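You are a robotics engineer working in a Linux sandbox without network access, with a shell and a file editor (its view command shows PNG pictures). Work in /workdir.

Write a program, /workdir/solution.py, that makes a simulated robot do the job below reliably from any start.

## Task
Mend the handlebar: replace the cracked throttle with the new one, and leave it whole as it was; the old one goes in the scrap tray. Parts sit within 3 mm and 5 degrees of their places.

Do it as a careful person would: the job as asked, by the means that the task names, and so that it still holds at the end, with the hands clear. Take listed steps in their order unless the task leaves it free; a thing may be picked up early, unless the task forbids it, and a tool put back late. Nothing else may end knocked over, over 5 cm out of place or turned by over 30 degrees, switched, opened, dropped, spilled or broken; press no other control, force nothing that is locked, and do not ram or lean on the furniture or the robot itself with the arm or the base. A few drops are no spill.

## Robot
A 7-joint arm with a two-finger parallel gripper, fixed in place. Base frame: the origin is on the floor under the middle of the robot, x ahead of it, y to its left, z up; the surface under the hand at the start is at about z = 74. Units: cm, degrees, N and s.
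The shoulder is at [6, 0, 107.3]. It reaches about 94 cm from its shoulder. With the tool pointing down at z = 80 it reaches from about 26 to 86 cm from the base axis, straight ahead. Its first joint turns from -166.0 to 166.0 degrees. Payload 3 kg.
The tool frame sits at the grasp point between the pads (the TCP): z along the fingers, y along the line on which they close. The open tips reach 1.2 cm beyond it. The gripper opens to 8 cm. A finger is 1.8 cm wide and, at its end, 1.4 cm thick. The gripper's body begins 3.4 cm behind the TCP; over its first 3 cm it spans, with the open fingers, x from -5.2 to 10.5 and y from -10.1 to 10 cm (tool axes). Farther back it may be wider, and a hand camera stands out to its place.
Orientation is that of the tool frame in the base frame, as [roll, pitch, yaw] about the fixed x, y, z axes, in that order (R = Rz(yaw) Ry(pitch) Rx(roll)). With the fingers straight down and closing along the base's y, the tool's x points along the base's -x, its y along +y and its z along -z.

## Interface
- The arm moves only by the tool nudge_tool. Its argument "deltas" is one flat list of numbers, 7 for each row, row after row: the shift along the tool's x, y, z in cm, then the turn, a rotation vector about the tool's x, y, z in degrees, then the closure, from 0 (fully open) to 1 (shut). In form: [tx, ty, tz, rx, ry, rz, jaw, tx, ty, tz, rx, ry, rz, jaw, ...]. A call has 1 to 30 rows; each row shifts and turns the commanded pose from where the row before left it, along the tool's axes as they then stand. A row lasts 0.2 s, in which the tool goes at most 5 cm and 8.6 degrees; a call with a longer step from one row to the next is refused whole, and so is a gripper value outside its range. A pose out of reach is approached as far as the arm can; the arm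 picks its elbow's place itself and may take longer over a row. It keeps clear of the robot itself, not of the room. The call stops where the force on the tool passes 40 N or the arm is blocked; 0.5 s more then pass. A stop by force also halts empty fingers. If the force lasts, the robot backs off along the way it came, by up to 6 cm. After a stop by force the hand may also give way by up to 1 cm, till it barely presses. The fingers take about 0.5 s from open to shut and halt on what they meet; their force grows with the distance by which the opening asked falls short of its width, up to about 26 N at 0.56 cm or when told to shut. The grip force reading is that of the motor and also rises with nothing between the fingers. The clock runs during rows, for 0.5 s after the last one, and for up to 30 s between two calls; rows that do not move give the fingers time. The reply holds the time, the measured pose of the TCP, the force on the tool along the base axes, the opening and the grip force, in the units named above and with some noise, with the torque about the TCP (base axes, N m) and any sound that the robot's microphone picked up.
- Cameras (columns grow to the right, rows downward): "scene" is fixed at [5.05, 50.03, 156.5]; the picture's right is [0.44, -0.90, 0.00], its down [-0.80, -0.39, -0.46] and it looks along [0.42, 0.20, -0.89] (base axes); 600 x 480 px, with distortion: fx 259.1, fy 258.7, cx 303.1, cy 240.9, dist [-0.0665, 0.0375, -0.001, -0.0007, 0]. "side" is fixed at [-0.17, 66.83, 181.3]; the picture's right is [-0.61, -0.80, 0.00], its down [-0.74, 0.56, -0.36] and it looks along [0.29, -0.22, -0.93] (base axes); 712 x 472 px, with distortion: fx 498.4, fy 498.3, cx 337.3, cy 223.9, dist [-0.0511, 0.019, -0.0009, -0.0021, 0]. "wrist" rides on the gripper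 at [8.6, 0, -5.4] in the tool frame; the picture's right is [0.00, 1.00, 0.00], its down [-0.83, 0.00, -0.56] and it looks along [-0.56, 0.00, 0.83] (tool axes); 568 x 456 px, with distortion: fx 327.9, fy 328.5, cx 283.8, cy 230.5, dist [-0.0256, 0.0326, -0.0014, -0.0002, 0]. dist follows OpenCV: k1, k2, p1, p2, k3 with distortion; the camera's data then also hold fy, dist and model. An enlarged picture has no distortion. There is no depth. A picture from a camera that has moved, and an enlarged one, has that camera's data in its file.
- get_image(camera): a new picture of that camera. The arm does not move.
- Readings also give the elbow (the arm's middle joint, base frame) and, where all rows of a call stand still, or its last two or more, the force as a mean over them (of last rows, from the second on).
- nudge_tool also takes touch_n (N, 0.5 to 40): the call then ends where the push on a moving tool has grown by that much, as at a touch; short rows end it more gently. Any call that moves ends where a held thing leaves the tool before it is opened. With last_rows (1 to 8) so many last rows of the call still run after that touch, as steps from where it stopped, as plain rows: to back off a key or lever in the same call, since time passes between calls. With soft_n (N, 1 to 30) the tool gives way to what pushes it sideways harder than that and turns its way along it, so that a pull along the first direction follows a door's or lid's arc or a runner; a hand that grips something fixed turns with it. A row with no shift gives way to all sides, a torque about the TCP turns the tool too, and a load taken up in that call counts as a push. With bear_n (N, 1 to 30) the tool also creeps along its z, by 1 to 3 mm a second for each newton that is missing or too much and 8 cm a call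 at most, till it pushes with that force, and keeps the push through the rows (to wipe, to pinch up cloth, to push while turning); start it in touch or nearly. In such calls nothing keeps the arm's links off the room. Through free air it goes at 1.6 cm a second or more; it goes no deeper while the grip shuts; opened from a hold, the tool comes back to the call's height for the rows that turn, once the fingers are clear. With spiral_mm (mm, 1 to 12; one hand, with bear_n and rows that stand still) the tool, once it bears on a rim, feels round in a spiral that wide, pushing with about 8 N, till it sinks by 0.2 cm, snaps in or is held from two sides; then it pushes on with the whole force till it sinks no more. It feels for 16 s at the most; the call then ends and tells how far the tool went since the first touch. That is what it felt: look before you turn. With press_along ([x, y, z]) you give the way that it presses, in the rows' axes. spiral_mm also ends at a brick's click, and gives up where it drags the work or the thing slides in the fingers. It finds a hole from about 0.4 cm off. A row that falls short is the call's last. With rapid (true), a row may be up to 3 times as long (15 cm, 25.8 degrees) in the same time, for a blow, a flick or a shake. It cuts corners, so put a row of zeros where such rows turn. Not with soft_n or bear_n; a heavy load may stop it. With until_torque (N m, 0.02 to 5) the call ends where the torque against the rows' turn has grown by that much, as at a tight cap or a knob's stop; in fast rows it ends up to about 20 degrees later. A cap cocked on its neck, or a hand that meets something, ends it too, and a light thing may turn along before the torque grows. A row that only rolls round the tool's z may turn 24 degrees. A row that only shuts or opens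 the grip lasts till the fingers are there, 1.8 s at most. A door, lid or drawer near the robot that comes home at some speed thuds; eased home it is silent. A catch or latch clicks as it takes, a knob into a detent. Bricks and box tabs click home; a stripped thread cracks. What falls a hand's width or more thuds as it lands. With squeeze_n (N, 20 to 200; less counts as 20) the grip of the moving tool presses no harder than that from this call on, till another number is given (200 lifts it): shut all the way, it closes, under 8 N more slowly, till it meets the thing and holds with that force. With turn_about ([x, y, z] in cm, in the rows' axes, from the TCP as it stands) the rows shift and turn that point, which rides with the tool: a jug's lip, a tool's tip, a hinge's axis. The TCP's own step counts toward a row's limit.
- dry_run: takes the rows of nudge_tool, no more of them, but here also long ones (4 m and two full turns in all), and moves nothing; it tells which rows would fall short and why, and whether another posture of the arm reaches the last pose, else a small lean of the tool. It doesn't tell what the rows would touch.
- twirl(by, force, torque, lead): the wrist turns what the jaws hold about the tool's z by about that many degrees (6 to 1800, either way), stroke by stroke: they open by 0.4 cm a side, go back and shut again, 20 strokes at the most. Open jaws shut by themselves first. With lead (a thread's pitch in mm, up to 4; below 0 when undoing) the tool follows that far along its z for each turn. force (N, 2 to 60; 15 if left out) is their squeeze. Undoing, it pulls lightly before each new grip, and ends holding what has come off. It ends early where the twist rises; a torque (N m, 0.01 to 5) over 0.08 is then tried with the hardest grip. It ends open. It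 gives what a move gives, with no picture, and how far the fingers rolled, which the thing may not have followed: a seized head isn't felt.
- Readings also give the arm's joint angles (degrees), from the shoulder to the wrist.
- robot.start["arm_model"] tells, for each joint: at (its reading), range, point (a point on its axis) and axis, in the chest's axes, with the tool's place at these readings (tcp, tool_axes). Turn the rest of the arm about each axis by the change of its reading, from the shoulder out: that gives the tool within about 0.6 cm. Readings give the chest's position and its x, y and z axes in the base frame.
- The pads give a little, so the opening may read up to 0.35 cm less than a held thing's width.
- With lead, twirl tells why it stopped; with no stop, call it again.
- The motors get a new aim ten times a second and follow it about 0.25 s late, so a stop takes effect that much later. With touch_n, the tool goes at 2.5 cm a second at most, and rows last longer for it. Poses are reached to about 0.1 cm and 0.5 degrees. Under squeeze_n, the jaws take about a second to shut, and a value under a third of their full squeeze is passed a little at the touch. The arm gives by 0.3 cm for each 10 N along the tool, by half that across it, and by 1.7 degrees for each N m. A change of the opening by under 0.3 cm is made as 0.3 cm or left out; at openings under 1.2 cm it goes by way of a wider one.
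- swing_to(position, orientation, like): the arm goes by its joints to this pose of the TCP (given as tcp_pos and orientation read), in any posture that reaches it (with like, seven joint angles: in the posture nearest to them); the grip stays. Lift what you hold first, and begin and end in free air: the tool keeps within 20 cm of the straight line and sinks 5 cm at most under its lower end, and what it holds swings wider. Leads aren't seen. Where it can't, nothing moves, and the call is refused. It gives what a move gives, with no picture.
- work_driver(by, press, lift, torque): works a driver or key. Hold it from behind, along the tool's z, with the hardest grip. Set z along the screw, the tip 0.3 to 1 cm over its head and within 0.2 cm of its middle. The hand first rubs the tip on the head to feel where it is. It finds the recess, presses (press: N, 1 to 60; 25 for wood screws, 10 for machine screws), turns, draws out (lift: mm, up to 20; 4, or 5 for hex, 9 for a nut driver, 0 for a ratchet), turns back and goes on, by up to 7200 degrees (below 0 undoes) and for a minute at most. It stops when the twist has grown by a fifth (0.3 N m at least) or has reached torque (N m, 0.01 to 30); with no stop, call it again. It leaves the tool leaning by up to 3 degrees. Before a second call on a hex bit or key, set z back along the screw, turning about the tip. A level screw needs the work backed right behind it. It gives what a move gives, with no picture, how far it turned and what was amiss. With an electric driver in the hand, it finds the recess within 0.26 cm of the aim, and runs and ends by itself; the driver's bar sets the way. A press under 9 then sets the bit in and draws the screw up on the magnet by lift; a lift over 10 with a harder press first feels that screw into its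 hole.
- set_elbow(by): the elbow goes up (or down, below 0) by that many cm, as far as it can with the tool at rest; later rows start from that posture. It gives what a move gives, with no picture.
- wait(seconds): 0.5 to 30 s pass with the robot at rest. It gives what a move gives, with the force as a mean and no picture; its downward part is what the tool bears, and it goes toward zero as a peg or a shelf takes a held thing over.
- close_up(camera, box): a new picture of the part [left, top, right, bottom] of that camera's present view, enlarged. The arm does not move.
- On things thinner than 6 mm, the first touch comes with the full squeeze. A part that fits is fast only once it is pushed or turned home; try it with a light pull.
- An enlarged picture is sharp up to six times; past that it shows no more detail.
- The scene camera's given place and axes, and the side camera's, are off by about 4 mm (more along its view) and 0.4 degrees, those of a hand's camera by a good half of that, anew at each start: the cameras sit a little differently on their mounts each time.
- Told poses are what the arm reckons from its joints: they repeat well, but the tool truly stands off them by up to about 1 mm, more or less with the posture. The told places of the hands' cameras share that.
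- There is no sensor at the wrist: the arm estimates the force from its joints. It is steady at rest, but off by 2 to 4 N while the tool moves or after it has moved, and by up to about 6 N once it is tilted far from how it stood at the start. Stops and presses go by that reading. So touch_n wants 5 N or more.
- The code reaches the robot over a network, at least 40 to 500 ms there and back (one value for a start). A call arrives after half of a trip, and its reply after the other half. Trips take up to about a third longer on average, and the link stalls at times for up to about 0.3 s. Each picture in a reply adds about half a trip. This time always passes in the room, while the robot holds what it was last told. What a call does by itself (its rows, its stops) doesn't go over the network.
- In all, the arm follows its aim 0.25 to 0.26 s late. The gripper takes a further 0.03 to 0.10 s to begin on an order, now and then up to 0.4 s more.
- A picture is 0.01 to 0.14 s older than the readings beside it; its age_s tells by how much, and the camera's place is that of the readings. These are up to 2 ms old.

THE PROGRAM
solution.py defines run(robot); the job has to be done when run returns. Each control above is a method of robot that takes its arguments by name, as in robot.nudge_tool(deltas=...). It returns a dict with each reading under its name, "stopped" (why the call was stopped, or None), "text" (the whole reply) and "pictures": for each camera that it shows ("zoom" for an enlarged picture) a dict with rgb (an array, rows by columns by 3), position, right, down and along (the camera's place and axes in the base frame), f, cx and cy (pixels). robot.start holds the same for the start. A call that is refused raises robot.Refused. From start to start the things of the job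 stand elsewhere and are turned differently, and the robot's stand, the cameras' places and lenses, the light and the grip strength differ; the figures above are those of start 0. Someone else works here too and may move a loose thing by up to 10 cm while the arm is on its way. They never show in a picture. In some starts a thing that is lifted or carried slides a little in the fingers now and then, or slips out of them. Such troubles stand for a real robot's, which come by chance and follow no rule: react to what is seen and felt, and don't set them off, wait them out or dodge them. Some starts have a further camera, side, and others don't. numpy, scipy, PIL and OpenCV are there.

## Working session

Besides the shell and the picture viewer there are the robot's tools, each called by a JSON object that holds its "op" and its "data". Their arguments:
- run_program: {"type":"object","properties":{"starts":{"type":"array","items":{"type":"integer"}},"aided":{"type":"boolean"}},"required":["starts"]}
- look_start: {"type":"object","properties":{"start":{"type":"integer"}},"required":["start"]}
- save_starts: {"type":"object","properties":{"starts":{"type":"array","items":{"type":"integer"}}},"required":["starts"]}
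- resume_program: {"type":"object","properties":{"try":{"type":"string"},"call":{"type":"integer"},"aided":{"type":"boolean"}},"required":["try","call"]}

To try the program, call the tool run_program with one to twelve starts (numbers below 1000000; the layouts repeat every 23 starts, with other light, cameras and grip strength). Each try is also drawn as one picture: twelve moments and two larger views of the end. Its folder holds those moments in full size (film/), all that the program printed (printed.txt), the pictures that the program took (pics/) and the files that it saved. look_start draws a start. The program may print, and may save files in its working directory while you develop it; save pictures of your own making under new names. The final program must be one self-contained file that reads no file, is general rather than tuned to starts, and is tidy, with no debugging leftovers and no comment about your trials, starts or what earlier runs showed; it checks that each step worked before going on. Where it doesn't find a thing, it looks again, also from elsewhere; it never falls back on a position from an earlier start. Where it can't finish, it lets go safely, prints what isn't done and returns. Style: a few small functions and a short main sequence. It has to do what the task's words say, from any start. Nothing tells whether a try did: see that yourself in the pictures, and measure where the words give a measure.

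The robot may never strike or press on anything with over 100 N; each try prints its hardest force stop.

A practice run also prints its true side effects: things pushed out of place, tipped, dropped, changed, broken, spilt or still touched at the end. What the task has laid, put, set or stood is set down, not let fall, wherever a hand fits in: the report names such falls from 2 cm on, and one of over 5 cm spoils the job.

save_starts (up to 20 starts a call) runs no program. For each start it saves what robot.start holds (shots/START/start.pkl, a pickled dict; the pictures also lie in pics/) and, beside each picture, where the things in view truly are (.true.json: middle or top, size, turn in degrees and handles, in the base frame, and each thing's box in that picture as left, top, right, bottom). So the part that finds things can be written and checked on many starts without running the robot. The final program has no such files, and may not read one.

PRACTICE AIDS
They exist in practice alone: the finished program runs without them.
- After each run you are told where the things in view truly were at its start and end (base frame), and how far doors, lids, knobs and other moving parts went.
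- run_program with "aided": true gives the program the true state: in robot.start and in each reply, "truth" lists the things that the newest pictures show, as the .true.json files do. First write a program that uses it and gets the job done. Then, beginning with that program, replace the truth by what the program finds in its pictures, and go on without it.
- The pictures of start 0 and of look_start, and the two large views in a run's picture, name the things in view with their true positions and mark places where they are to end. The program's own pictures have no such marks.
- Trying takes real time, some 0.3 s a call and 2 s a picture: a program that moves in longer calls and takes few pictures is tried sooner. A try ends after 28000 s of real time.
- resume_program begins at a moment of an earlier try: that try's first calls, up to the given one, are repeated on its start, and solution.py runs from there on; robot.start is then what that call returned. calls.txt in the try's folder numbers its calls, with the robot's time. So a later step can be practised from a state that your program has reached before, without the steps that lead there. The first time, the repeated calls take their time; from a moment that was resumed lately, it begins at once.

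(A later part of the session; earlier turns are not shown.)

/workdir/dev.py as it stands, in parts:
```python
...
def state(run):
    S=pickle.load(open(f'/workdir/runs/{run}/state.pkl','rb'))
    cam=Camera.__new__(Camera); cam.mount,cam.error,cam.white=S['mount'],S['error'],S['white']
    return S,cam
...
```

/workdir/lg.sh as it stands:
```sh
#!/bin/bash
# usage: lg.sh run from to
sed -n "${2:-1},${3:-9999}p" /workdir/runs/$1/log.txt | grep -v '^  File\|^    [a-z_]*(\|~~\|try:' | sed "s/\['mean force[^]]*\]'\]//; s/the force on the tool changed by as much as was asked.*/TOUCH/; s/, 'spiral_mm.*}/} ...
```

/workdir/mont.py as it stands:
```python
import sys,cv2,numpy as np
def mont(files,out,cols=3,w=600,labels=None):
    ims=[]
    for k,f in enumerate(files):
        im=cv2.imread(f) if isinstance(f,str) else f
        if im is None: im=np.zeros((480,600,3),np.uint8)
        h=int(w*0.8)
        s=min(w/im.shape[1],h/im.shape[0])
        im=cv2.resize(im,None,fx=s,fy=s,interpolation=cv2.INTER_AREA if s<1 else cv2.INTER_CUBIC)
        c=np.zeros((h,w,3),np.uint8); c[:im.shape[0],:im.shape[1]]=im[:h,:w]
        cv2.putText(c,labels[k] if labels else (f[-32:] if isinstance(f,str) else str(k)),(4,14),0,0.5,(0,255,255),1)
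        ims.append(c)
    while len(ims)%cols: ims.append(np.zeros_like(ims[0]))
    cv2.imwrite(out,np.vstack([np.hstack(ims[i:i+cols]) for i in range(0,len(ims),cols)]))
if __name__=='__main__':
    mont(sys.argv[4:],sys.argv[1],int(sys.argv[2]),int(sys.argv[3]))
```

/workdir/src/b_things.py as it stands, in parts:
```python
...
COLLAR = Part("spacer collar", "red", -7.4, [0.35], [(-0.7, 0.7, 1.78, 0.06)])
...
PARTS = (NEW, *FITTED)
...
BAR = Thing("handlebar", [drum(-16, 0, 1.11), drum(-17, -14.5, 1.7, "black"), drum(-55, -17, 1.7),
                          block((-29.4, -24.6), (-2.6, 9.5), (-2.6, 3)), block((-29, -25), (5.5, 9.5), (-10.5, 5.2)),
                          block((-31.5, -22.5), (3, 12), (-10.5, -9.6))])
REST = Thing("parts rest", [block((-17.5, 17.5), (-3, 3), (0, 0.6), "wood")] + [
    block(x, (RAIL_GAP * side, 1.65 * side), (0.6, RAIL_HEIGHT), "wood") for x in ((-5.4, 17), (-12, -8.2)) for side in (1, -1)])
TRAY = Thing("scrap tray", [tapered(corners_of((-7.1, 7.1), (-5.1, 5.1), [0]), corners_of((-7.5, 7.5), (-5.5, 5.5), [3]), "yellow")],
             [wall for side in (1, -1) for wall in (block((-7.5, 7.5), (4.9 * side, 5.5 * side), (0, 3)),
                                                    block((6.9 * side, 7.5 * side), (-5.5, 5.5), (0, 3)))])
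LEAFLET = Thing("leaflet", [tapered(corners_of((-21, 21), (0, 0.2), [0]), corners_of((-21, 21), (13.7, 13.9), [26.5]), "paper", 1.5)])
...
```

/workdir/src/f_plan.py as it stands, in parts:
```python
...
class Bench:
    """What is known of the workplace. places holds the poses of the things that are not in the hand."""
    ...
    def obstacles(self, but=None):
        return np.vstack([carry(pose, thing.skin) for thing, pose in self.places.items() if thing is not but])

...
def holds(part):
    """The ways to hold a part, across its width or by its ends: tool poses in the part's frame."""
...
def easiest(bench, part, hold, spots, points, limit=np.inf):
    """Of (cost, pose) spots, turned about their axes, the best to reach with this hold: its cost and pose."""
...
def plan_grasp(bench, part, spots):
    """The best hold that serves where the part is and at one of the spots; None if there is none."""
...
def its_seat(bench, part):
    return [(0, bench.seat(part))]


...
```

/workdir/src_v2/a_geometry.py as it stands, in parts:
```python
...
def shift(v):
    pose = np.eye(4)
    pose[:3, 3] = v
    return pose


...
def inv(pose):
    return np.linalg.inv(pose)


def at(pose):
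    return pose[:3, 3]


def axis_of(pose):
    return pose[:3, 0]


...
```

```bash
cd /workdir && ./lg.sh 033_start9 100 330 170
```

```text
  #85 150s tcp [ 6.94 -7.89 19.47] err [0.02 0.07 0.12] F [-1.  0. -0.] op 5.2 0.1  
find_part cracked throttle 
  #87 177s tcp [-7.01 -0.06 15.63] err [-0.07 -0.04  0.02] F [-1.  0. -1.] op 5.2 0.0  
  #89 180s tcp [-11.14  -5.73  15.11] err [ 0.05 -0.04 -0.06] F [ 0. -0. -2.] op 5.2 0.1  
    seen cracked throttle [-11.31  -0.02   0.02] ax[ 1.    0.01 -0.01] score 0.83 truth err [-0.21 -0.12  0.01]
find_part spacer collar  
  #91 186s tcp [ 8.74 -0.65  5.71] err [-0.02  0.06 -0.06] F [-1. -1. -1.] op 5.2 0.0  
  #93 189s tcp [ 4.54 -6.35  5.34] err [0.04 0.03 0.02] F [-1. -1. -2.] op 5.2 0.0  
    seen spacer collar [ 4.33 -0.65 -9.85] ax[0.03 0.04 1.  ] score 0.99 truth err [-0.25 -0.   -0.04]
    bar [58.6  21.4  84.51] [ 0.71 -0.7   0.  ] cam [0.08 0.21 0.11] [0.07 0.21 0.09] [('parts rest', '[ -1.15 -17.13 -10.56] ax[ 1.    0.08 -0.  ]'), ('scrap tray', '[-1
pick_up spacer collar 
  #95 191s tcp [ 4.53 -6.33  5.33] err [-0.01  0.02 -0.01] F [-1. -0. -3.] op 5.2 0.0  
  #96 193s tcp [ 5.79 -2.56 -1.6 ] err [-0.06  0.02 -0.09] F [ 0. -1. -2.] op 5.2 0.2  
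check_part spacer collar
    seen spacer collar [ 4.34 -0.6  -9.78] ax[0.02 0.02 1.  ] score 0.99 truth err [-0.24  0.04  0.03]
  #98 194s tcp [ 5.24 -2.06 -3.75] err [-0.06 -0.03  0.08] F [-0. -0. -1.] op 5.2 0.0  
  #99 198s tcp [ 4.63 -0.82 -8.39] err [0.08 0.08 0.01] F [-0.  0. -0.] op 5.2 0.1 {'touch_n': 8} 
  #100 199s tcp [ 4.63 -0.82 -8.41] err [ 0.08  0.08 -0.01] F [-0.  0. -0.] op 3.46 32.1  
  #101 201s tcp [ 5.01 -1.45 -5.72] err [ 0.08  0.01 -0.  ] F [-1. -1. -2.] op 3.46 32.0  
  #102 208s tcp [10.68 -1.93 -5.63] err [ 0.05  0.07 -0.02] F [-1. -2. -1.] op 3.46 31.9  
check_hold
      true in tool [ 0.13 -0.07  1.33] -145.0 67
    held spacer collar in tool [ 0.1  -0.02  1.59] ax [-0.36  0.01 -0.93] at [ 9.43 -1.95 -6.62] ax[0.94 0.01 0.35] score 0.82 truth err [-0.17  0.05 -0.2 ]
set_down 
  #104 208s tcp [10.67 -2.01 -5.39] err [-0.01 -0.    0.04] F [-1. -2. -1.] op 3.46 31.4  
  #105 210s tcp [ 9.16 -1.99 -6.9 ] err [-0.06  0.01 -0.1 ] F [-1. -0. -1.] op 3.46 32.2 {'touch_n': 8} 
  #106 212s tcp [ 9.18 -1.9  -7.81] err [-0.05  0.09  0.59] F [-0. -2.  1.] op 3.46 31.5 {'touch_n': 5} ['stopped in row 7: TOUCH
let_go
  #107 213s tcp [ 9.23 -1.98 -7.81] err [ 0.05 -0.08 -0.  ] F [-1. -2. -1.] op 5.15 0.1  
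  #108 215s tcp [13.94 -2.11 -2.59] err [ 0.06 -0.12 -0.06] F [-2. -1. -1.] op 5.15 0.0  
check_part spacer collar
TROUBLE the spacer collar is not where it was
    seen spacer collar [ 7.96 -1.9  -8.84] ax[ 0.93 -0.01  0.38] score 0.11 truth err [2.11 0.16 0.98]
get_clear
  #110 217s tcp [18.59 -2.13  2.67] err [-0.05  0.06 -0.04] F [-1. -1. -2.] op 5.15 0.0  
survey spacer collar
  #111 222s tcp [-13.81 -12.03  24.07] err [ 0.19 -0.03  0.07] F [-1.  0. -1.] op 5.15 0.0  
  #113 224s tcp [  2.08 -16.54  22.53] err [-0.01 -0.03 -0.06] F [-2. -0. -2.] op 5.15 0.2  
  #115 228s tcp [ 6.91 -7.88 19.39] err [-0.01  0.08  0.04] F [-2. -0. -2.] op 5.15 0.0  
find_part cracked throttle 
  #117 253s tcp [-6.95  0.05 15.72] err [0.01 0.05 0.09] F [-0.  0. -1.] op 5.15 0.1  
  #119 257s tcp [-11.22  -5.69  15.15] err [-0.   -0.02 -0.04] F [-0.  0. -2.] op 5.15 0.1  
    seen cracked throttle [-11.3   -0.02   0.03] ax[ 1.    0.02 -0.01] score 0.80 truth err [-0.2  -0.12  0.02]
find_part spacer collar  
  #121 262s tcp [ 9.99 -2.17  5.8 ] err [ 0.02  0.05 -0.03] F [-2. -0. -2.] op 5.15 0.0  
  #123 266s tcp [ 5.64 -7.91  5.46] err [-0.08 -0.02  0.08] F [-1. -1. -2.] op 5.15 0.0  
    seen spacer collar [ 5.61 -2.13 -9.82] ax[-0.    0.03  1.  ] score 0.99 truth err [-0.24 -0.06 -0.  ]
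    bar [58.6  21.4  84.51] [ 0.71 -0.7   0.  ] cam [0.08 0.21 0.11] [0.07 0.21 0.09] [('parts rest', '[ -1.16 -17.14 -10.57] ax[ 1.    0.07 -0.  ]'), ('scrap tray', '[-1
pick_up spacer collar 
  #125 268s tcp [ 5.66 -7.92  5.45] err [ 0.02 -0.01 -0.01] F [-0. -1. -2.] op 5.15 0.1  
  #126 271s tcp [ 7.51 -3.86 -1.52] err [ 0.07 -0.09 -0.04] F [-1. -1. -2.] op 5.15 0.0  
check_part spacer collar
    seen spacer collar [ 5.6  -2.11 -9.77] ax[0.   0.01 1.  ] score 1.00 truth err [-0.25 -0.05  0.05]
  #128 272s tcp [ 6.72 -3.19 -3.8 ] err [-0.13  0.09  0.02] F [-2. -0. -2.] op 5.15 0.0  
  #129 275s tcp [ 5.91 -2.51 -8.47] err [ 0.04 -0.15 -0.09] F [-0. -2. -1.] op 5.15 0.1 {'touch_n': 8} 
  #130 277s tcp [ 5.94 -2.45 -8.45] err [ 0.07 -0.09 -0.07] F [-1. -1. -2.] op 3.48 32.1  
  #131 278s tcp [ 6.38 -2.96 -5.98] err [ 0.01 -0.13 -0.28] F [-1. -1. -3.] op 0.0 25.1  ['stopped in row 5: the held thing left the tool; the commanded pose is now the m
TROUBLE stopped in row 5: the held thing left the tool; the commanded pose is now the measured one
get_clear
let_go
  #132 279s tcp [ 6.36 -2.96 -6.01] err [-0.01  0.   -0.03] F [-2. -2. -2.] op 5.2 0.0  
  #133 281s tcp [ 7.97 -4.45  0.93] err [-0.03  0.   -0.  ] F [-2. -1. -2.] op 5.2 0.0  
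survey spacer collar
  #134 284s tcp [-13.92 -12.06  24.06] err [ 0.08 -0.06  0.06] F [-0.  1. -1.] op 5.2 0.0  
  #136 286s tcp [  2.   -16.38  22.46] err [-0.09  0.13 -0.13] F [-1. -1. -2.] op 5.2 0.0  
  #138 290s tcp [ 7.04 -7.97 19.4 ] err [ 0.12 -0.01  0.05] F [-2. -0. -1.] op 5.2 0.0  
find_part spacer collar  
  #140 297s tcp [ 9.6  -2.63  5.68] err [-0.09 -0.04 -0.09] F [-2. -0. -1.] op 5.2 0.0  
  #142 300s tcp [ 5.52 -8.2   5.39] err [0.08 0.06 0.07] F [ 1.  0. -2.] op 5.2 0.0  
    seen spacer collar [ 5.3  -2.53 -9.84] ax[0.03 0.01 1.  ] score 0.98 truth err [-0.26 -0.05 -0.02]
    bar [58.6  21.4  84.51] [ 0.71 -0.7   0.  ] cam [0.08 0.21 0.11] [0.07 0.21 0.09] [('parts rest', '[ -1.17 -17.15 -10.55] ax[ 1.    0.07 -0.  ]'), ('scrap tray', '[-1
pick_up spacer collar 
  #144 303s tcp [ 5.52 -8.2   5.39] err [0. 0. 0.] F [ 0.  0. -2.] op 5.2 0.0  
  #145 307s tcp [ 9.95 -1.29 -3.25] err [-0.04 -0.03 -0.02] F [-2. -1. -2.] op 5.2 0.0  
check_part spacer collar
    seen spacer collar [  5.36  -2.56 -10.15] ax[0.01 0.03 1.  ] score 1.00 truth err [-0.2  -0.07 -0.33]
  #147 309s tcp [ 8.41 -1.58 -5.36] err [0.01 0.07 0.02] F [-2. -1. -2.] op 5.2 0.1  
  #148 312s tcp [ 5.86 -2.48 -9.  ] err [-0.01 -0.08  0.2 ] F [-1. -1. -1.] op 5.2 0.0 {'touch_n': 8} ['stopped in row 13: TOUCH
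TROUBLE the hand met something on its way to the spacer collar
get_clear
  #149 314s tcp [10.   -1.33 -3.37] err [ 0.03 -0.06 -0.07] F [-2. -1. -1.] op 5.2 0.0  
survey spacer collar
  #150 318s tcp [-14.03 -11.94  24.09] err [-0.03  0.06  0.09] F [-0.  0. -1.] op 5.2 0.0  
  #152 320s tcp [  2.19 -16.5   22.53] err [ 0.1   0.01 -0.06] F [-2. -1. -2.] op 5.2 0.0  
  #154 324s tcp [ 6.89 -7.94 19.38] err [-0.02  0.02  0.03] F [-1. -1. -1.] op 5.2 0.0  
find_part spacer collar  
  #156 330s tcp [ 9.74 -2.55  5.69] err [ 0.06  0.02 -0.07] F [-2. -0. -1.] op 5.2 0.0  
  #158 334s tcp [ 5.32 -8.24  5.35] err [-0.11  0.    0.04] F [-1. -1. -2.] op 5.2 0.1  
    seen spacer collar [ 5.32 -2.57 -9.8 ] ax[0.04 0.01 1.  ] score 0.99 truth err [-0.24 -0.08  0.01]
    bar [58.6  21.4  84.51] [ 0.71 -0.7   0.  ] cam [0.08 0.21 0.11] [0.07 0.21 0.09] [('parts rest', '[ -1.21 -17.14 -10.55] ax[ 1.    0.07 -0.  ]'), ('scrap tray', '[-1
pick_up spacer collar 
  #160 336s tcp [ 5.33 -8.24  5.34] err [ 0.01 -0.   -0.01] F [-0. -1. -2.] op 5.2 0.0  
  #161 340s tcp [10.07 -1.29 -3.25] err [-0.02 -0.    0.01] F [-2. -2. -0.] op 5.2 0.0  
check_part spacer collar
    seen spacer collar [  5.34  -2.54 -10.18] ax[0.03 0.03 1.  ] score 1.00 truth err [-0.23 -0.06 -0.36]
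  #163 341s tcp [ 8.55 -1.65 -5.47] err [ 0.12 -0.01 -0.01] F [-0. -3. -1.] op 5.2 0.1  
  #164 345s tcp [ 5.82 -2.42 -9.  ] err [-0.04 -0.03  0.24] F [-1. -2. -0.] op 5.2 0.1 {'touch_n': 8} ['stopped in row 13: TOUCH
TROUBLE the hand met something on its way to the spacer collar
get_clear
  #165 347s tcp [ 9.93 -1.18 -3.39] err [-0.06  0.03 -0.03] F [-1. -2. -0.] op 5.2 0.0  
survey spacer collar
  #166 351s tcp [-13.94 -11.97  24.08] err [0.06 0.03 0.08] F [-1. -1. -1.] op 5.2 0.0  
  #168 353s tcp [  2.14 -16.4   22.54] err [ 0.05  0.12 -0.05] F [-1. -0. -2.] op 5.2 0.1  
  #170 357s tcp [ 6.94 -7.92 19.31] err [ 0.02  0.04 -0.04] F [-2.  0. -1.] op 5.2 0.0  
find_part spacer collar  
  #172 363s tcp [ 9.73 -2.58  5.79] err [ 0.02  0.02 -0.04] F [-0. -1. -2.] op 5.2 0.0  
  #174 366s tcp [ 5.3  -8.3   5.48] err [-0.15 -0.02  0.09] F [-2. -0. -1.] op 5.2 0.0  
    seen spacer collar [ 5.34 -2.57 -9.81] ax[0.06 0.04 1.  ] score 1.00 truth err [-0.23 -0.08  0.01]
    bar [58.6  21.4  84.51] [ 0.71 -0.7   0.  ] cam [0.08 0.21 0.11] [0.07 0.21 0.09] [('parts rest', '[ -1.13 -17.13 -10.55] ax[ 1.    0.08 -0.  ]'), ('scrap tray', '[-1
pick_up spacer collar 
  #176 368s tcp [ 5.34 -8.29  5.48] err [ 0.04  0.01 -0.  ] F [-2. -0. -2.] op 5.2 0.1  
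  #177 372s tcp [ 9.72  0.04 -3.49] err [-0.04  0.06 -0.08] F [-3. -1. -0.] op 5.2 0.0  
check_part spacer collar
    seen spacer collar [  5.37  -2.61 -10.15] ax[0.02 0.07 1.  ] score 1.00 truth err [-0.2  -0.12 -0.33]
  #179 373s tcp [ 8.21 -0.78 -5.51] err [ 0.07  0.02 -0.02] F [-2. -2. -2.] op 5.2 0.1  
  #180 377s tcp [ 5.77 -2.25 -8.92] err [-0.07  0.04  0.3 ] F [-2. -2. -1.] op 5.2 0.0 {'touch_n': 8} ['stopped in row 13: TOUCH
TROUBLE the hand met something on its way to the spacer collar
get_clear
  #181 379s tcp [ 9.55  0.03 -3.35] err [ 0.05 -0.09  0.  ] F [-1. -2. -1.] op 5.2 0.0  
survey spacer collar
  #182 383s tcp [-14.06 -12.06  23.93] err [-0.06 -0.06 -0.07] F [-1. -2. -1.] op 5.2 0.1  
  #184 385s tcp [  2.11 -16.58  22.56] err [ 0.03 -0.07 -0.03] F [-2. -1. -1.] op 5.2 0.0  
  #186 389s tcp [ 6.81 -7.88 19.33] err [-0.11  0.08 -0.02] F [-1. -2. -2.] op 5.2 0.0  
find_part spacer collar  
  #188 395s tcp [ 9.8  -2.63  5.81] err [0.1  0.01 0.  ] F [-1. -1. -2.] op 5.2 0.1  
  #190 399s tcp [ 5.47 -8.34  5.41] err [ 0.02 -0.04  0.05] F [-1. -1. -2.] op 5.2 0.0  
    seen spacer collar [ 5.33 -2.55 -9.84] ax[0.02 0.01 1.  ] score 0.98 truth err [-0.23 -0.06 -0.03]
    bar [58.6  21.4  84.51] [ 0.71 -0.7   0.  ] cam [0.08 0.21 0.11] [0.07 0.21 0.09] [('parts rest', '[ -1.16 -17.15 -10.56] ax[ 1.    0.08 -0.  ]'), ('scrap tray', '[-1
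pick_up spacer collar 
  #192 401s tcp [ 5.49 -8.36  5.4 ] err [ 0.01 -0.01 -0.01] F [-1.  0. -2.] op 5.2 0.1  
  #193 404s tcp [ 9.5  -0.18 -3.23] err [-0.02 -0.04 -0.02] F [-2. -2. -3.] op 5.2 0.0  
check_part spacer collar
    seen spacer collar [  5.39  -2.56 -10.07] ax[0.03 0.   1.  ] score 1.00 truth err [-0.17 -0.07 -0.25]
  #195 406s tcp [ 8.25 -0.97 -5.41] err [ 0.05  0.04 -0.08] F [-1. -1. -2.] op 5.2 0.0  
  #196 409s tcp [ 5.84 -2.3  -9.05] err [-0.03 -0.    0.07] F [-1. -1.  1.] op 5.2 0.0 {'touch_n': 8} 
  #197 410s tcp [ 5.86 -2.32 -9.05] err [-0.   -0.02  0.07] F [ 1. -3.  0.] op 3.46 32.1  
  #198 412s tcp [ 6.98 -1.69 -6.84] err [-0.05 -0.04 -0.01] F [-2. -3. -2.] op 3.46 32.1  
  #199 419s tcp [11.59 -1.93 -5.25] err [-0.05  0.07 -0.02] F [-2. -1. -2.] op 3.46 31.6  
check_hold
      true in tool [-0.06  0.08  0.8 ] 12.0 70
    held spacer collar in tool [-0.31  0.09  0.82] ax [ 0.65  0.   -0.76] at [10.93 -2.02 -5.82] ax[ 0.93 -0.01  0.36] score 0.95 truth err [-0.23 -0.01  0.1 ]
set_down 
  #201 420s tcp [11.61 -1.95 -5.42] err [ 0.04 -0.05  0.04] F [-1.  0. -1.] op 3.46 31.6  
  #202 421s tcp [10.67 -1.9  -7.26] err [ 0.01  0.01 -0.03] F [-1. -1. -2.] op 3.46 31.8 {'touch_n': 8} 
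  #203 423s tcp [10.7  -1.93 -7.94] err [ 0.04 -0.02  0.89] F [-2. -2. -1.] op 3.46 32.6 {'touch_n': 5} ['stopped in row 5: TOUCH
let_go
  #204 424s tcp [10.68 -1.93 -7.94] err [-0.01  0.    0.  ] F [-2. -2. -1.] op 5.17 0.1  
  #205 426s tcp [13.69 -1.93 -1.39] err [ 0.01 -0.02 -0.02] F [-2. -0. -3.] op 5.17 0.0  
check_part spacer collar
TROUBLE the spacer collar is not where it was
    seen spacer collar [10.05 -2.02 -8.53] ax[0.93 0.   0.37] score 0.40 truth err [1.16 0.55 1.29]
get_clear
  #207 428s tcp [16.6  -1.86  5.19] err [-0.05  0.05 -0.01] F [-1. -1. -1.] op 5.17 0.0  
survey spacer collar
  #208 432s tcp [-13.93 -12.1   23.99] err [ 0.07 -0.1  -0.01] F [-0. -0. -2.] op 5.17 0.0  
  #210 434s tcp [  2.16 -16.5   22.52] err [ 0.08  0.01 -0.07] F [-2. -0. -2.] op 5.17 0.1  
  #212 438s tcp [ 6.88 -7.91 19.35] err [-0.04  0.05  0.  ] F [ 0. -0. -1.] op 5.17 0.1  
find_part spacer collar  
  #214 444s tcp [13.1  -2.65  5.79] err [ 0.03 -0.01  0.01] F [-0. -0. -2.] op 5.17 0.0  
  #216 448s tcp [ 8.75 -8.27  5.39] err [-0.07  0.06  0.05] F [-0.  0. -0.] op 5.17 0.0  
    seen spacer collar [ 8.67 -2.58 -9.83] ax[0.02 0.01 1.  ] score 0.98 truth err [-0.22 -0.01 -0.01]
    bar [58.6  21.4  84.51] [ 0.71 -0.7   0.  ] cam [0.08 0.21 0.11] [0.07 0.21 0.09] [('parts rest', '[ -1.15 -17.14 -10.57] ax[ 1.    0.07 -0.  ]'), ('scrap tray', '[-1
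pick_up spacer collar 
  #218 450s tcp [ 8.77 -8.27  5.38] err [ 0.01 -0.   -0.01] F [-1.  0. -0.] op 5.17 0.0  
  #219 452s tcp [10.68 -4.32 -1.59] err [ 0.01 -0.   -0.03] F [-1. -1. -0.] op 5.17 0.1  
check_part spacer collar
    seen spacer collar [ 8.7  -2.57 -9.77] ax[0.   0.01 1.  ] score 1.00 truth err [-0.19 -0.    0.05]
  #221 454s tcp [ 9.91 -3.65 -3.78] err [-0.05  0.09  0.04] F [-1. -2. -1.] op 5.17 0.0  
  #222 457s tcp [ 9.01 -2.83 -8.3 ] err [ 0.04 -0.01  0.08] F [-1.  0. -1.] op 5.17 0.0 {'touch_n': 8} 
  #223 458s tcp [ 9.   -2.84 -8.32] err [ 0.03 -0.02  0.06] F [-1.  0. -1.] op 3.46 31.5  
  #224 460s tcp [ 9.48 -3.31 -5.73] err [ 0.02 -0.03 -0.03] F [-1. -2. -3.] op 3.46 31.9  
  #225 467s tcp [10.7  -2.03 -5.6 ] err [ 0.07 -0.03  0.01] F [-1. -3. -2.] op 3.46 32.3  
check_hold
      true in tool [ 0.09 -0.05  1.48] -141.0 68
    held spacer collar in tool [0.15 0.   1.55] ax [-0.35  0.01 -0.94] at [ 9.45 -2.02 -6.53] ax[0.93 0.01 0.37] score 0.98 truth err [-0.08  0.05 -0.  ]
set_down 
  #227 468s tcp [10.64 -2.03 -5.56] err [-0.08  0.02 -0.02] F [-2. -2. -1.] op 3.46 32.0  
  #228 469s tcp [ 9.25 -1.99 -6.89] err [ 0.    0.03 -0.  ] F [-2. -2. -1.] op 3.46 32.1 {'touch_n': 8} 
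  #229 471s tcp [ 9.25 -1.97 -7.7 ] err [0.   0.05 0.79] F [-0. -2. -0.] op 3.46 32.1 {'touch_n': 5} ['stopped in row 6: TOUCH
let_go
  #230 472s tcp [ 9.25 -1.97 -7.7 ] err [0. 0. 0.] F [-1. -2. -1.] op 5.17 0.1  
  #231 474s tcp [14.09 -2.11 -2.5 ] err [ 0.07 -0.09 -0.01] F [-1. -3. -2.] op 5.17 0.1  
check_part spacer collar
TROUBLE the spacer collar is not where it was
    seen spacer collar [ 8.01 -1.96 -8.64] ax[0.93 0.   0.38] score 0.12 truth err [2.16 0.95 1.17]
get_clear
  #233 476s tcp [18.82 -2.17  2.65] err [-0.05  0.   -0.06] F [-1. -3. -1.] op 5.17 0.1  
survey spacer collar
  #234 481s tcp [-14.05 -11.89  24.07] err [-0.05  0.11  0.07] F [-1. -1. -1.] op 5.17 0.0  
  #236 482s tcp [  2.15 -16.49  22.54] err [ 0.07  0.02 -0.05] F [-2. -1. -2.] op 5.17 0.1  
  #238 486s tcp [ 6.85 -7.95 19.35] err [-0.07  0.01  0.  ] F [-2. -1. -2.] op 5.17 0.1  
find_part spacer collar  
  #240 493s tcp [10.1  -3.01  5.78] err [ 0.09  0.   -0.05] F [-1. -2. -1.] op 5.17 0.1  
  #242 496s tcp [ 5.72 -8.7   5.43] err [-0.05 -0.01  0.05] F [-0. -1. -1.] op 5.17 0.1  
    seen spacer collar [ 5.67 -2.92 -9.83] ax[0.01 0.03 1.  ] score 0.99 truth err [-0.17 -0.01 -0.02]
    bar [58.6  21.4  84.51] [ 0.71 -0.7   0.  ] cam [0.08 0.21 0.11] [0.07 0.21 0.09] [('parts rest', '[ -1.17 -17.15 -10.57] ax[ 1.    0.07 -0.  ]'), ('scrap tray', '[-1
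  #244 502s tcp [ 7.17 -7.53 -4.61] err [-0.08 -0.01 -0.04] F [-1. -1. -1.] op 5.17 0.0  
  #245 503s tcp [ 7.23 -4.96 -4.55] err [0.06 2.57 0.06] F [-1. -1. -1.] op 4.76 0.0  
  #246 506s tcp [ 7.19 -4.96 -4.55] err [-0.04  0.    0.  ] F [-1. -1. -1.] op 4.76 0.0 {'seconds': 2} 
get_clear
  #247 508s tcp [11.99 -4.99  0.58] err [-0.05 -0.   -0.03] F [-2. -2. -2.] op 4.76 0.0  
survey spacer collar
  #248 512s tcp [-14.03 -12.    23.93] err [-0.03  0.   -0.07] F [-0. -1. -3.] op 4.76 0.0  
  #250 514s tcp [  2.17 -16.42  22.54] err [ 0.08  0.09 -0.05] F [-1. -1. -2.] op 4.76 0.1  
  #252 518s tcp [ 6.91 -7.94 19.42] err [-0.01  0.02  0.07] F [-1. -2. -2.] op 4.76 0.0  
find_part spacer collar  
  #254 524s tcp [10.01 -3.12  5.78] err [-0.05 -0.13 -0.06] F [-0. -2. -1.] op 4.76 0.1  
  #256 528s tcp [ 5.76 -8.57  5.44] err [-0.05  0.1   0.05] F [-0. -1. -2.] op 4.76 0.1  
    seen spacer collar [ 5.67 -2.94 -9.82] ax[0.04 0.01 1.  ] score 0.99 truth err [-0.18 -0.02 -0.01]
    bar [58.6  21.4  84.51] [ 0.71 -0.7   0.  ] cam [0.08 0.21 0.11] [0.07 0.21 0.09] [('parts rest', '[ -1.16 -17.13 -10.57] ax[ 1.    0.07 -0.  ]'), ('scrap tray', '[-1
pick_up spacer collar 
  #258 531s tcp [ 5.76 -8.57  5.44] err [0. 0. 0.] F [-1. -1. -1.] op 5.17 0.0  
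  #259 535s tcp [10.43 -1.7  -3.32] err [ 0.02 -0.03 -0.07] F [-1. -3. -1.] op 5.17 0.1  
check_part spacer collar
    seen spacer collar [  5.7   -2.95 -10.16] ax[0.01 0.03 1.  ] score 1.00 truth err [-0.15 -0.04 -0.34]
  #261 536s tcp [ 8.72 -2.05 -5.4 ] err [-0.02 -0.01  0.  ] F [-0. -2. -0.] op 5.17 0.0  
  #262 539s tcp [ 6.24 -2.83 -9.01] err [ 0.03 -0.04  0.2 ] F [-3. -3.  5.] op 5.15 0.1 {'touch_n': 8} 
  #263 540s tcp [ 6.26 -2.76 -9.03] err [0.05 0.03 0.18] F [-3. -2.  4.] op 3.46 32.2  
  #264 542s tcp [ 7.46 -2.46 -6.88] err [-0.02 -0.05  0.03] F [-1. -1. -4.] op 3.46 32.3  
  #265 549s tcp [11.62 -1.99 -5.15] err [ 0.03 -0.    0.01] F [-2. -2. -2.] op 3.46 31.9  
  #266 550s tcp [11.6  -2.   -5.28] err [-0.04 -0.   -0.05] F [-1. -0. -2.] op 3.46 32.4  
check_hold
      true in tool [-0.09  0.01  0.78] 33.0 69
    held spacer collar in tool [-0.36  0.1   0.9 ] ax [ 0.65 -0.   -0.76] at [10.87 -2.1  -5.9 ] ax[ 0.93 -0.    0.36] score 0.95 truth err [-0.29 -0.1   0.02]
set_down 
  #268 551s tcp [11.7  -1.88 -5.36] err [0.05 0.02 0.05] F [-1. -1. -2.] op 3.46 32.4  
  #269 553s tcp [10.74 -1.91 -7.28] err [ 0.01 -0.01 -0.1 ] F [-1. -1. -0.] op 3.46 32.2 {'touch_n': 8} 
  #270 555s tcp [10.75 -1.88 -7.91] err [0.02 0.02 0.87] F [-1. -2. -1.] op 3.46 31.8 {'touch_n': 5} ['stopped in row 6: TOUCH
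let_go
  #271 556s tcp [10.75 -1.88 -7.92] err [-0.   -0.   -0.01] F [-1. -1. -2.] op 5.17 0.0  
  #272 558s tcp [13.69 -1.95 -1.42] err [-0.06 -0.04 -0.07] F [-1. -2. -2.] op 5.17 0.0  
```

```bash
cd /workdir && ./lg.sh 033_start15 95 200 170; for s in 31 20 9 4; do echo == $s; grep -n 'TROUBLE' runs/031_start$s/log.txt | cut -c1-150; done
```

```text
  #82 168s tcp [ 4.08 -1.48 -5.54] err [ 0.06  0.06 -0.1 ] F [ 3.  0. -1.] op 1.37 37.1  
  #83 170s tcp [11.97 -4.   -4.82] err [-0.04 -0.    0.12] F [-1. -1. -1.] op 1.37 37.1  
check_hold
      true in tool [0.11 0.03 0.89] -135.0 90
    held spacer collar in tool [0.04 0.04 0.81] ax [-0.01  1.    0.01] at [12.02 -3.96 -5.63] ax[ 1.   -0.   -0.01] score 0.92 truth err [ 0.02 -0.07  0.08]
set_down 
  #85 171s tcp [11.95 -4.   -5.13] err [ 0.    0.04 -0.02] F [ 1.  0. -1.] op 1.37 36.4  
  #86 173s tcp [11.94 -4.07 -7.13] err [-0.02 -0.04 -0.02] F [ 1. -1. -0.] op 1.37 37.0 {'touch_n': 8} 
  #87 174s tcp [11.95 -4.12 -7.87] err [-0.01 -0.08  0.84] F [ 1. -0.  0.] op 1.37 37.1 {'touch_n': 5} ['stopped in row 5: TOUCH
let_go
  #88 175s tcp [11.96 -4.12 -7.88] err [ 0.01 -0.01 -0.01] F [ 1. -1. -0.] op 2.98 0.1  
  #89 177s tcp [11.94 -4.17 -0.64] err [ 0.04 -0.04 -0.07] F [ 0. -1. -2.] op 2.98 0.0  
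check_part spacer collar
    seen spacer collar [11.98 -4.5  -8.9 ] ax[ 1.  0. -0.] score 0.98 truth err [-0.   -0.18 -0.09]
pick_up spacer collar 
  #91 178s tcp [11.93 -4.14 -0.63] err [-0.01  0.02  0.01] F [ 0. -1. -1.] op 2.98 0.1  
  #92 184s tcp [11.93 -4.4  -0.59] err [-0.07  0.11  0.03] F [ 0. -1. -1.] op 2.98 0.1  
check_part spacer collar
    seen spacer collar [12.05 -4.21 -8.84] ax[ 1.    0.   -0.01] score 1.00 truth err [ 0.06  0.11 -0.03]
  #94 185s tcp [12.11 -4.16 -3.07] err [ 0.03  0.06 -0.01] F [ 1. -1.  1.] op 2.98 0.1  
  #95 188s tcp [12.13 -4.26 -7.88] err [ 0.07 -0.06 -0.02] F [-1. -1.  0.] op 2.98 0.0 {'touch_n': 8} 
  #96 189s tcp [12.13 -4.26 -7.89] err [ 0.07 -0.06 -0.03] F [-1. -1.  1.] op 1.37 37.2  
  #97 191s tcp [12.11 -4.2  -5.04] err [0.05 0.01 0.02] F [ 1. -1. -1.] op 0.0 28.8  ['stopped in row 5: the held thing left the tool; the commanded pose is now the measu
TROUBLE stopped in row 5: the held thing left the tool; the commanded pose is now the measured one
get_clear
let_go
  #98 192s tcp [12.1  -4.23 -5.01] err [-0.01 -0.03  0.03] F [ 1. -1. -1.] op 3.0 0.0  
  #99 194s tcp [12.17 -4.3   2.27] err [ 0.02 -0.07  0.01] F [ 1. -0. -1.] op 3.0 0.1  
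survey spacer collar
  #100 197s tcp [-13.91 -12.03  23.99] err [ 0.09 -0.03 -0.01] F [ 0. -1. -1.] op 3.0 0.0  
  #102 200s tcp [  1.98 -16.41  22.51] err [-0.08  0.2  -0.07] F [-1.  1. -1.] op 3.0 0.2  
  #104 203s tcp [ 7.1  -8.16 19.35] err [ 0.03 -0.11  0.02] F [ 1. -2. -2.] op 3.0 0.0  
find_part cracked throttle 
  #106 229s tcp [-6.64 -0.07 15.57] err [ 0.13 -0.03 -0.02] F [ 1. -2. -1.] op 3.0 0.0  
  #108 233s tcp [-11.27  -5.72  15.11] err [-0.06 -0.01 -0.01] F [1. 0. 0.] op 3.0 0.1  
    seen cracked throttle [-11.26  -0.     0.05] ax[ 1. -0. -0.] score 0.72 truth err [0.06 0.09 0.08]
find_part spacer collar  
  #110 238s tcp [16.58 -4.11  6.84] err [-0.01  0.13 -0.04] F [ 0. -1.  0.] op 3.0 0.0  
  #112 242s tcp [12.09 -9.93  6.42] err [-0.06 -0.02  0.01] F [ 1. -1.  1.] op 3.0 0.0  
    seen spacer collar [12.13 -4.22 -8.96] ax[ 1.   -0.01  0.01] score 0.85 truth err [ 0.08  0.02 -0.15]
    bar [55.26 38.95 84.57] [ 0.71 -0.71  0.  ] cam [0.02 0.21 0.05] [-0.08 -0.15 -0.01] [('parts rest', '[ -1.87 -12.94 -10.54] ax[ 0.99  0.16 -0.  ]'), ('scrap tray', '
pick_up spacer collar 
  #114 244s tcp [12.09 -9.93  6.42] err [0. 0. 0.] F [ 1. -1.  1.] op 3.0 0.1  
  #115 246s tcp [12.13 -4.29 -0.68] err [ 0.05 -0.06  0.  ] F [ 0. -1.  0.] op 3.0 0.1  
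check_part spacer collar
    seen spacer collar [12.06 -4.01 -8.9 ] ax[ 1.   -0.01 -0.  ] score 1.00 truth err [ 0.    0.24 -0.09]
  #117 247s tcp [12.08 -4.02 -3.12] err [ 0.01 -0.    0.  ] F [ 1. -1. -0.] op 3.0 0.0  
  #118 250s tcp [12.04 -3.98 -7.88] err [-0.02  0.03  0.05] F [-1.  1.  0.] op 3.0 0.1 {'touch_n': 8} 
  #119 251s tcp [12.04 -3.98 -7.87] err [-0.02  0.03  0.06] F [-1.  1.  0.] op 1.37 36.8  
  #120 253s tcp [12.07 -4.   -5.15] err [ 0.    0.01 -0.03] F [ 1. -1. -1.] op 1.37 36.8  
  #121 254s tcp [11.94 -3.92 -4.93] err [-0.06  0.08  0.01] F [ 2. -1. -1.] op 1.37 36.9  
check_hold
      true in tool [ 0.26 -0.05  0.98] -136.0 90
    held spacer collar in tool [ 0.26 -0.05  0.82] ax [ 0.01 -1.    0.01] at [11.99 -4.18 -5.75] ax[ 1.   -0.01 -0.01] score 0.97 truth err [-0.01 -0.01  0.16]
set_down 
  #123 255s tcp [11.93 -3.82 -5.07] err [-0.01 -0.08  0.04] F [ 0. -1.  0.] op 1.37 37.2  
  #124 256s tcp [11.99 -3.73 -7.08] err [0.04 0.   0.03] F [-1. -0. -1.] op 1.37 36.8 {'touch_n': 8} 
  #125 258s tcp [12.   -3.75 -7.9 ] err [ 0.05 -0.01  0.81] F [-0. -2.  1.] op 1.37 36.8 {'touch_n': 5} ['stopped in row 6: TOUCH
let_go
  #126 259s tcp [12.   -3.75 -7.9 ] err [0. 0. 0.] F [ 0. -2.  1.] op 2.98 0.0  
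  #127 261s tcp [11.93 -3.71 -0.63] err [-0.03  0.04 -0.03] F [-0.  0. -1.] op 2.98 0.2  
check_part spacer collar
    seen spacer collar [12.09 -3.85 -8.84] ax[ 1.    0.01 -0.  ] score 1.00 truth err [ 0.04  0.11 -0.03]
pick_up spacer collar 
  #129 262s tcp [11.95 -3.68 -0.59] err [0.02 0.02 0.04] F [ 0.  0. -1.] op 2.98 0.1  
  #130 263s tcp [12.1  -3.89 -0.53] err [-0.02 -0.04  0.03] F [-0. -0. -1.] op 2.98 0.0  
check_part spacer collar
    seen spacer collar [12.08 -3.83 -8.86] ax[ 1.    0.01 -0.  ] score 1.00 truth err [ 0.02  0.13 -0.05]
  #132 264s tcp [12.13 -3.8  -3.08] err [0.03 0.03 0.  ] F [ 2. -1. -0.] op 2.98 0.0  
  #133 268s tcp [12.08 -3.83 -7.82] err [-0.01  0.    0.06] F [ 1.  0. -0.] op 2.98 0.0 {'touch_n': 8} 
  #134 268s tcp [12.08 -3.85 -7.81] err [-0.01 -0.01  0.07] F [ 1.  0. -0.] op 1.37 37.3  
  #135 270s tcp [12.14 -3.85 -5.06] err [ 0.04 -0.01  0.02] F [ 0. -1. -1.] op 1.37 36.9  
  #136 271s tcp [11.96 -3.97 -4.97] err [-0.05  0.03 -0.03] F [ 1. -1. -1.] op 1.37 37.3  
check_hold
      true in tool [ 0.2  -0.04  1.04] -132.0 89
    held spacer collar in tool [ 0.16 -0.12  0.86] ax [-0.   -1.   -0.01] at [12.08 -4.13 -5.83] ax[1.   0.   0.01] score 0.99 truth err [0.08 0.04 0.18]
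set_down 
  #138 272s tcp [11.95 -3.84 -4.95] err [0.03 0.   0.11] F [ 0. -2. -1.] op 1.37 37.5  
  #139 274s tcp [11.85 -3.87 -7.08] err [-0.05 -0.02 -0.02] F [ 1. -1.  0.] op 1.37 37.2 {'touch_n': 8} 
  #140 275s tcp [11.85 -3.88 -7.82] err [-0.04 -0.03  0.84] F [ 1. -2. -1.] op 1.37 37.5 {'touch_n': 5} ['stopped in row 5: TOUCH
let_go
  #141 276s tcp [11.84 -3.87 -7.82] err [-0.01  0.01  0.  ] F [ 1. -2. -1.] op 2.95 0.0  
  #142 278s tcp [11.9  -3.9  -0.52] err [-0.04 -0.03  0.  ] F [ 1. -2. -1.] op 2.95 0.1  
check_part spacer collar
    seen spacer collar [11.94 -3.88 -8.85] ax[ 1.   -0.01 -0.01] score 1.00 truth err [ 0.09  0.15 -0.05]
pick_up spacer collar 
  #144 279s tcp [11.9  -3.89 -0.53] err [ 0.01  0.01 -0.01] F [ 1. -2. -0.] op 2.95 0.1  
  #145 280s tcp [12.06 -3.82 -0.56] err [0.07 0.05 0.02] F [ 1. -0.  1.] op 2.95 0.0  
check_part spacer collar
    seen spacer collar [11.94 -3.89 -8.85] ax[ 1.   -0.01 -0.  ] score 1.00 truth err [ 0.09  0.14 -0.05]
  #147 282s tcp [11.99 -3.91 -3.12] err [ 0.03 -0.03 -0.04] F [ 0. -1.  1.] op 2.95 0.1  
  #148 284s tcp [11.97 -3.9  -7.85] err [ 0.03 -0.    0.03] F [ 0. -1. -0.] op 2.95 0.0 {'touch_n': 8} 
  #149 285s tcp [11.98 -3.9  -7.89] err [ 0.04 -0.01 -0.01] F [0. 1. 0.] op 1.37 36.5  
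  #150 287s tcp [11.97 -3.94 -5.08] err [ 0.02 -0.05 -0.  ] F [ 1. -1. -2.] op 1.37 37.3  
  #151 288s tcp [11.97 -3.92 -4.99] err [-0.04  0.08 -0.05] F [-0.  0. -0.] op 1.37 37.2  
check_hold
      true in tool [ 0.11 -0.03  2.22] -135.0 90
    held spacer collar in tool [ 0.12 -0.08  2.02] ax [-0. -1.  0.] at [12.04 -4.04 -7.01] ax[ 1.   -0.   -0.01] score 0.99 truth err [ 0.05 -0.01  0.2 ]
  #153 289s tcp [11.95 -4.55 -3.86] err [0.03 0.03 0.08] F [ 0. -1. -0.] op 1.37 36.6  
check_hold
      true in tool [ 0.06 -0.11  2.17] -133.0 90
    held spacer collar in tool [ 0.05 -0.11  2.09] ax [ 0. -1.  0.] at [12.06 -4.24 -5.92] ax[ 1. -0.  0.] score 0.99 truth err [-0.   -0.    0.09]
set_down 
  #155 290s tcp [11.9  -4.74 -3.94] err [ 0.   -0.08 -0.05] F [ 2. -0.  1.] op 1.37 37.3  
  #156 292s tcp [11.91 -4.27 -5.89] err [ 0.01  0.04 -0.03] F [ 1. -0.  1.] op 1.37 36.7 {'touch_n': 8} 
  #157 294s tcp [11.95 -4.26 -6.67] err [0.06 0.06 0.79] F [ 1. -1.  0.] op 1.37 36.5 {'touch_n': 5} ['stopped in row 6: TOUCH
== 31
94:TROUBLE the cracked throttle is not seen in the fingers
171:TROUBLE stopped in row 5: the held thing left the tool; the commanded pose is now the measured one
== 20
120:TROUBLE the new throttle is slipping out of the fingers
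== 9
== 4
```

```bash
cd /workdir && cat dev.py | head -30; cat > t17.py <<'EOF'
from t13 import *
S,_=state('033_start15'); T={t.name:t for t in (*PARTS,BAR,REST,TRAY,LEAFLET)}
b=Bench(S['places']['handlebar'])
for k,v in S['places'].items(): b.places[T[k]]=v; d=inv(b.bar)@v; print(k,at(d).round(1),axis_of(d).round(2))
b.places[COLLAR]=b.bar@shift([12,-4,-8.85])
print(plan_grasp(b,COLLAR,its_seat(b,COLLAR)))
pts=b.obstacles(but=COLLAR)
for h in holds(COLLAR):
    c,p=easiest(b,COLLAR,h,[(0,b.places[COLLAR])],pts); c2,p2=easiest(b,COLLAR,h,its_seat(b,COLLAR),pts)
    print(axis_of(inv(h.tool)).round(2),'%.1f %.1f %.1f'%(h.cost,c,c2))
EOF
OMP_NUM_THREADS=1 python3 t17.py
```

```text
import pickle,glob,time,numpy as np,cv2,os
from mont import mont
np.set_printoptions(precision=2,suppress=True,linewidth=200)
exec(''.join(open(f).read() for f in sorted(glob.glob('/workdir/src/[a-y]_*.py'))))
def yawv(y): return np.array([np.cos(np.radians(y)),np.sin(np.radians(y)),0])
def load(i):
    D=pickle.load(open(f'/workdir/data/s{i}.pkl','rb')); T={}
    for d in D:
        for t in d[3]:
            if 'centre' in t: T[t['name']]=t
    tool=np.eye(4); tool[:3,3],tool[:3,:3]=D[0][2]
    cam=Camera(D[0][1],tool)
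    V={d[0]:View(d[1],cam,8.) for d in D}
    u=yawv(T['cracked throttle']['yaw'])
    E=np.mean([np.array(T[p.name]['centre'])-p.seat*u for p in (CAP,GRIP,COLLAR,OLD)],0)
    bar=frame(E,u)
    cam.white=np.median(V['over2'].colours(carry(bar,corners_of(np.arange(-10,25,2),np.arange(-20,6,2),[-10.5]))[None])[0]*V['over2'].white(),0)
    return V,T,bar,cam
SURV=sorted(int(f.split('/s')[-1][:-4]) for f in glob.glob('/workdir/data/s*.pkl'))
def draw(view,solids,pose,hiding=(),k=2,crop=True,reach=2.5,im=None):
    if im is None: im=cv2.resize(np.clip(view.raw[:,:,::-1]/view.white()[::-1]*140,0,255).astype(np.uint8),None,fx=k,fy=k,interpolation=cv2.INTER_CUBIC)
    Q=[]
    for P,out,col in outline(solids,pose,view,hiding):
        off,size,sure=edges_near(view,P,out,col,reach)
        for q,o,s in zip(view.project(P),off/size,sure):
            cv2.circle(im,tuple(((q+.5)*k-.5).round().astype(int).tolist()),1,(0,255,0) if s>.5 and abs(o)<1 else (0,0,255) if s>.5 else (255,0,255),-1); Q.append(q*k)
    if crop and Q:
        Q=np.array(Q); a=(Q.min(0)-40).clip(0).astype(int); b=(Q.max(0)+40).astype(int); im=im[a[1]:b[1],a[0]:b[0]]
    return im
import json
handlebar [0. 0. 0.] [ 1. -0.  0.]
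cracked throttle [-11.3  -0.    0. ] [ 1.  0. -0.]
parts rest [ -1.9 -12.9 -10.7] [ 0.99  0.16 -0.  ]
scrap tray [-30.3 -15.8 -10.5] [-1. -0.  0.]
leaflet [-12.7  16.2 -10.5] [1.   0.07 0.  ]
new throttle [-13.  -14.7  -7.3] [ 0.99  0.16 -0.  ]
bar end cap [ 12.6 -10.6  -7.2] [ 0.99  0.16 -0.01]
half grip [  7.3 -11.5  -7.3] [0.99 0.16 0.03]
None
[ 0.64 -0.    0.77] 0.0 inf inf
[-0.64 -0.    0.77] 2.0 inf inf
[ 0.77 -0.    0.64] 0.0 inf inf
[-0.77  0.    0.64] 2.0 inf inf
[ 0.87 -0.    0.5 ] 0.0 inf inf
[-0.87  0.    0.5 ] 2.0 inf inf
[ 0.94 -0.    0.34] 0.0 inf inf
[-0.94  0.    0.34] 2.0 inf inf
[ 0.98 -0.    0.17] 0.0 inf 3.2
[-0.98  0.    0.17] 2.0 inf 4.0
[ 1. -0. -0.] 0.0 inf 2.1
[-1.  0.  0.] 2.0 inf 2.7
[ 0.98  0.   -0.17] 0.0 inf 3.6
[-0.98  0.   -0.17] 2.0 inf 4.3
[ 0.94  0.   -0.34] 0.0 inf inf
[-0.94  0.   -0.34] 2.0 inf inf
[ 0.87  0.   -0.5 ] 0.0 inf inf
[-0.87  0.   -0.5 ] 2.0 inf inf
[ 0.77  0.   -0.64] 0.0 inf inf
[-0.77  0.   -0.64] 2.0 inf inf
[ 0.64  0.   -0.77] 0.0 inf inf
[-0.64  0.   -0.77] 2.0 inf inf
[ 0.64 -0.    0.77] 3.0 inf inf
[-0.64 -0.    0.77] 5.0 inf inf
[ 0.64  0.   -0.77] 3.0 inf inf
[-0.64  0.   -0.77] 5.0 inf inf
[ 0.34 -0.    0.94] 4.8 inf inf
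[-0.34 -0.    0.94] 6.8 inf inf
[ 0.34  0.   -0.94] 4.8 inf inf
[-0.34  0.   -0.94] 6.8 inf inf
[0. 1. 0.] 3.0 1.3 inf
[-0. -1. -0.] 3.0 0.4 inf
```

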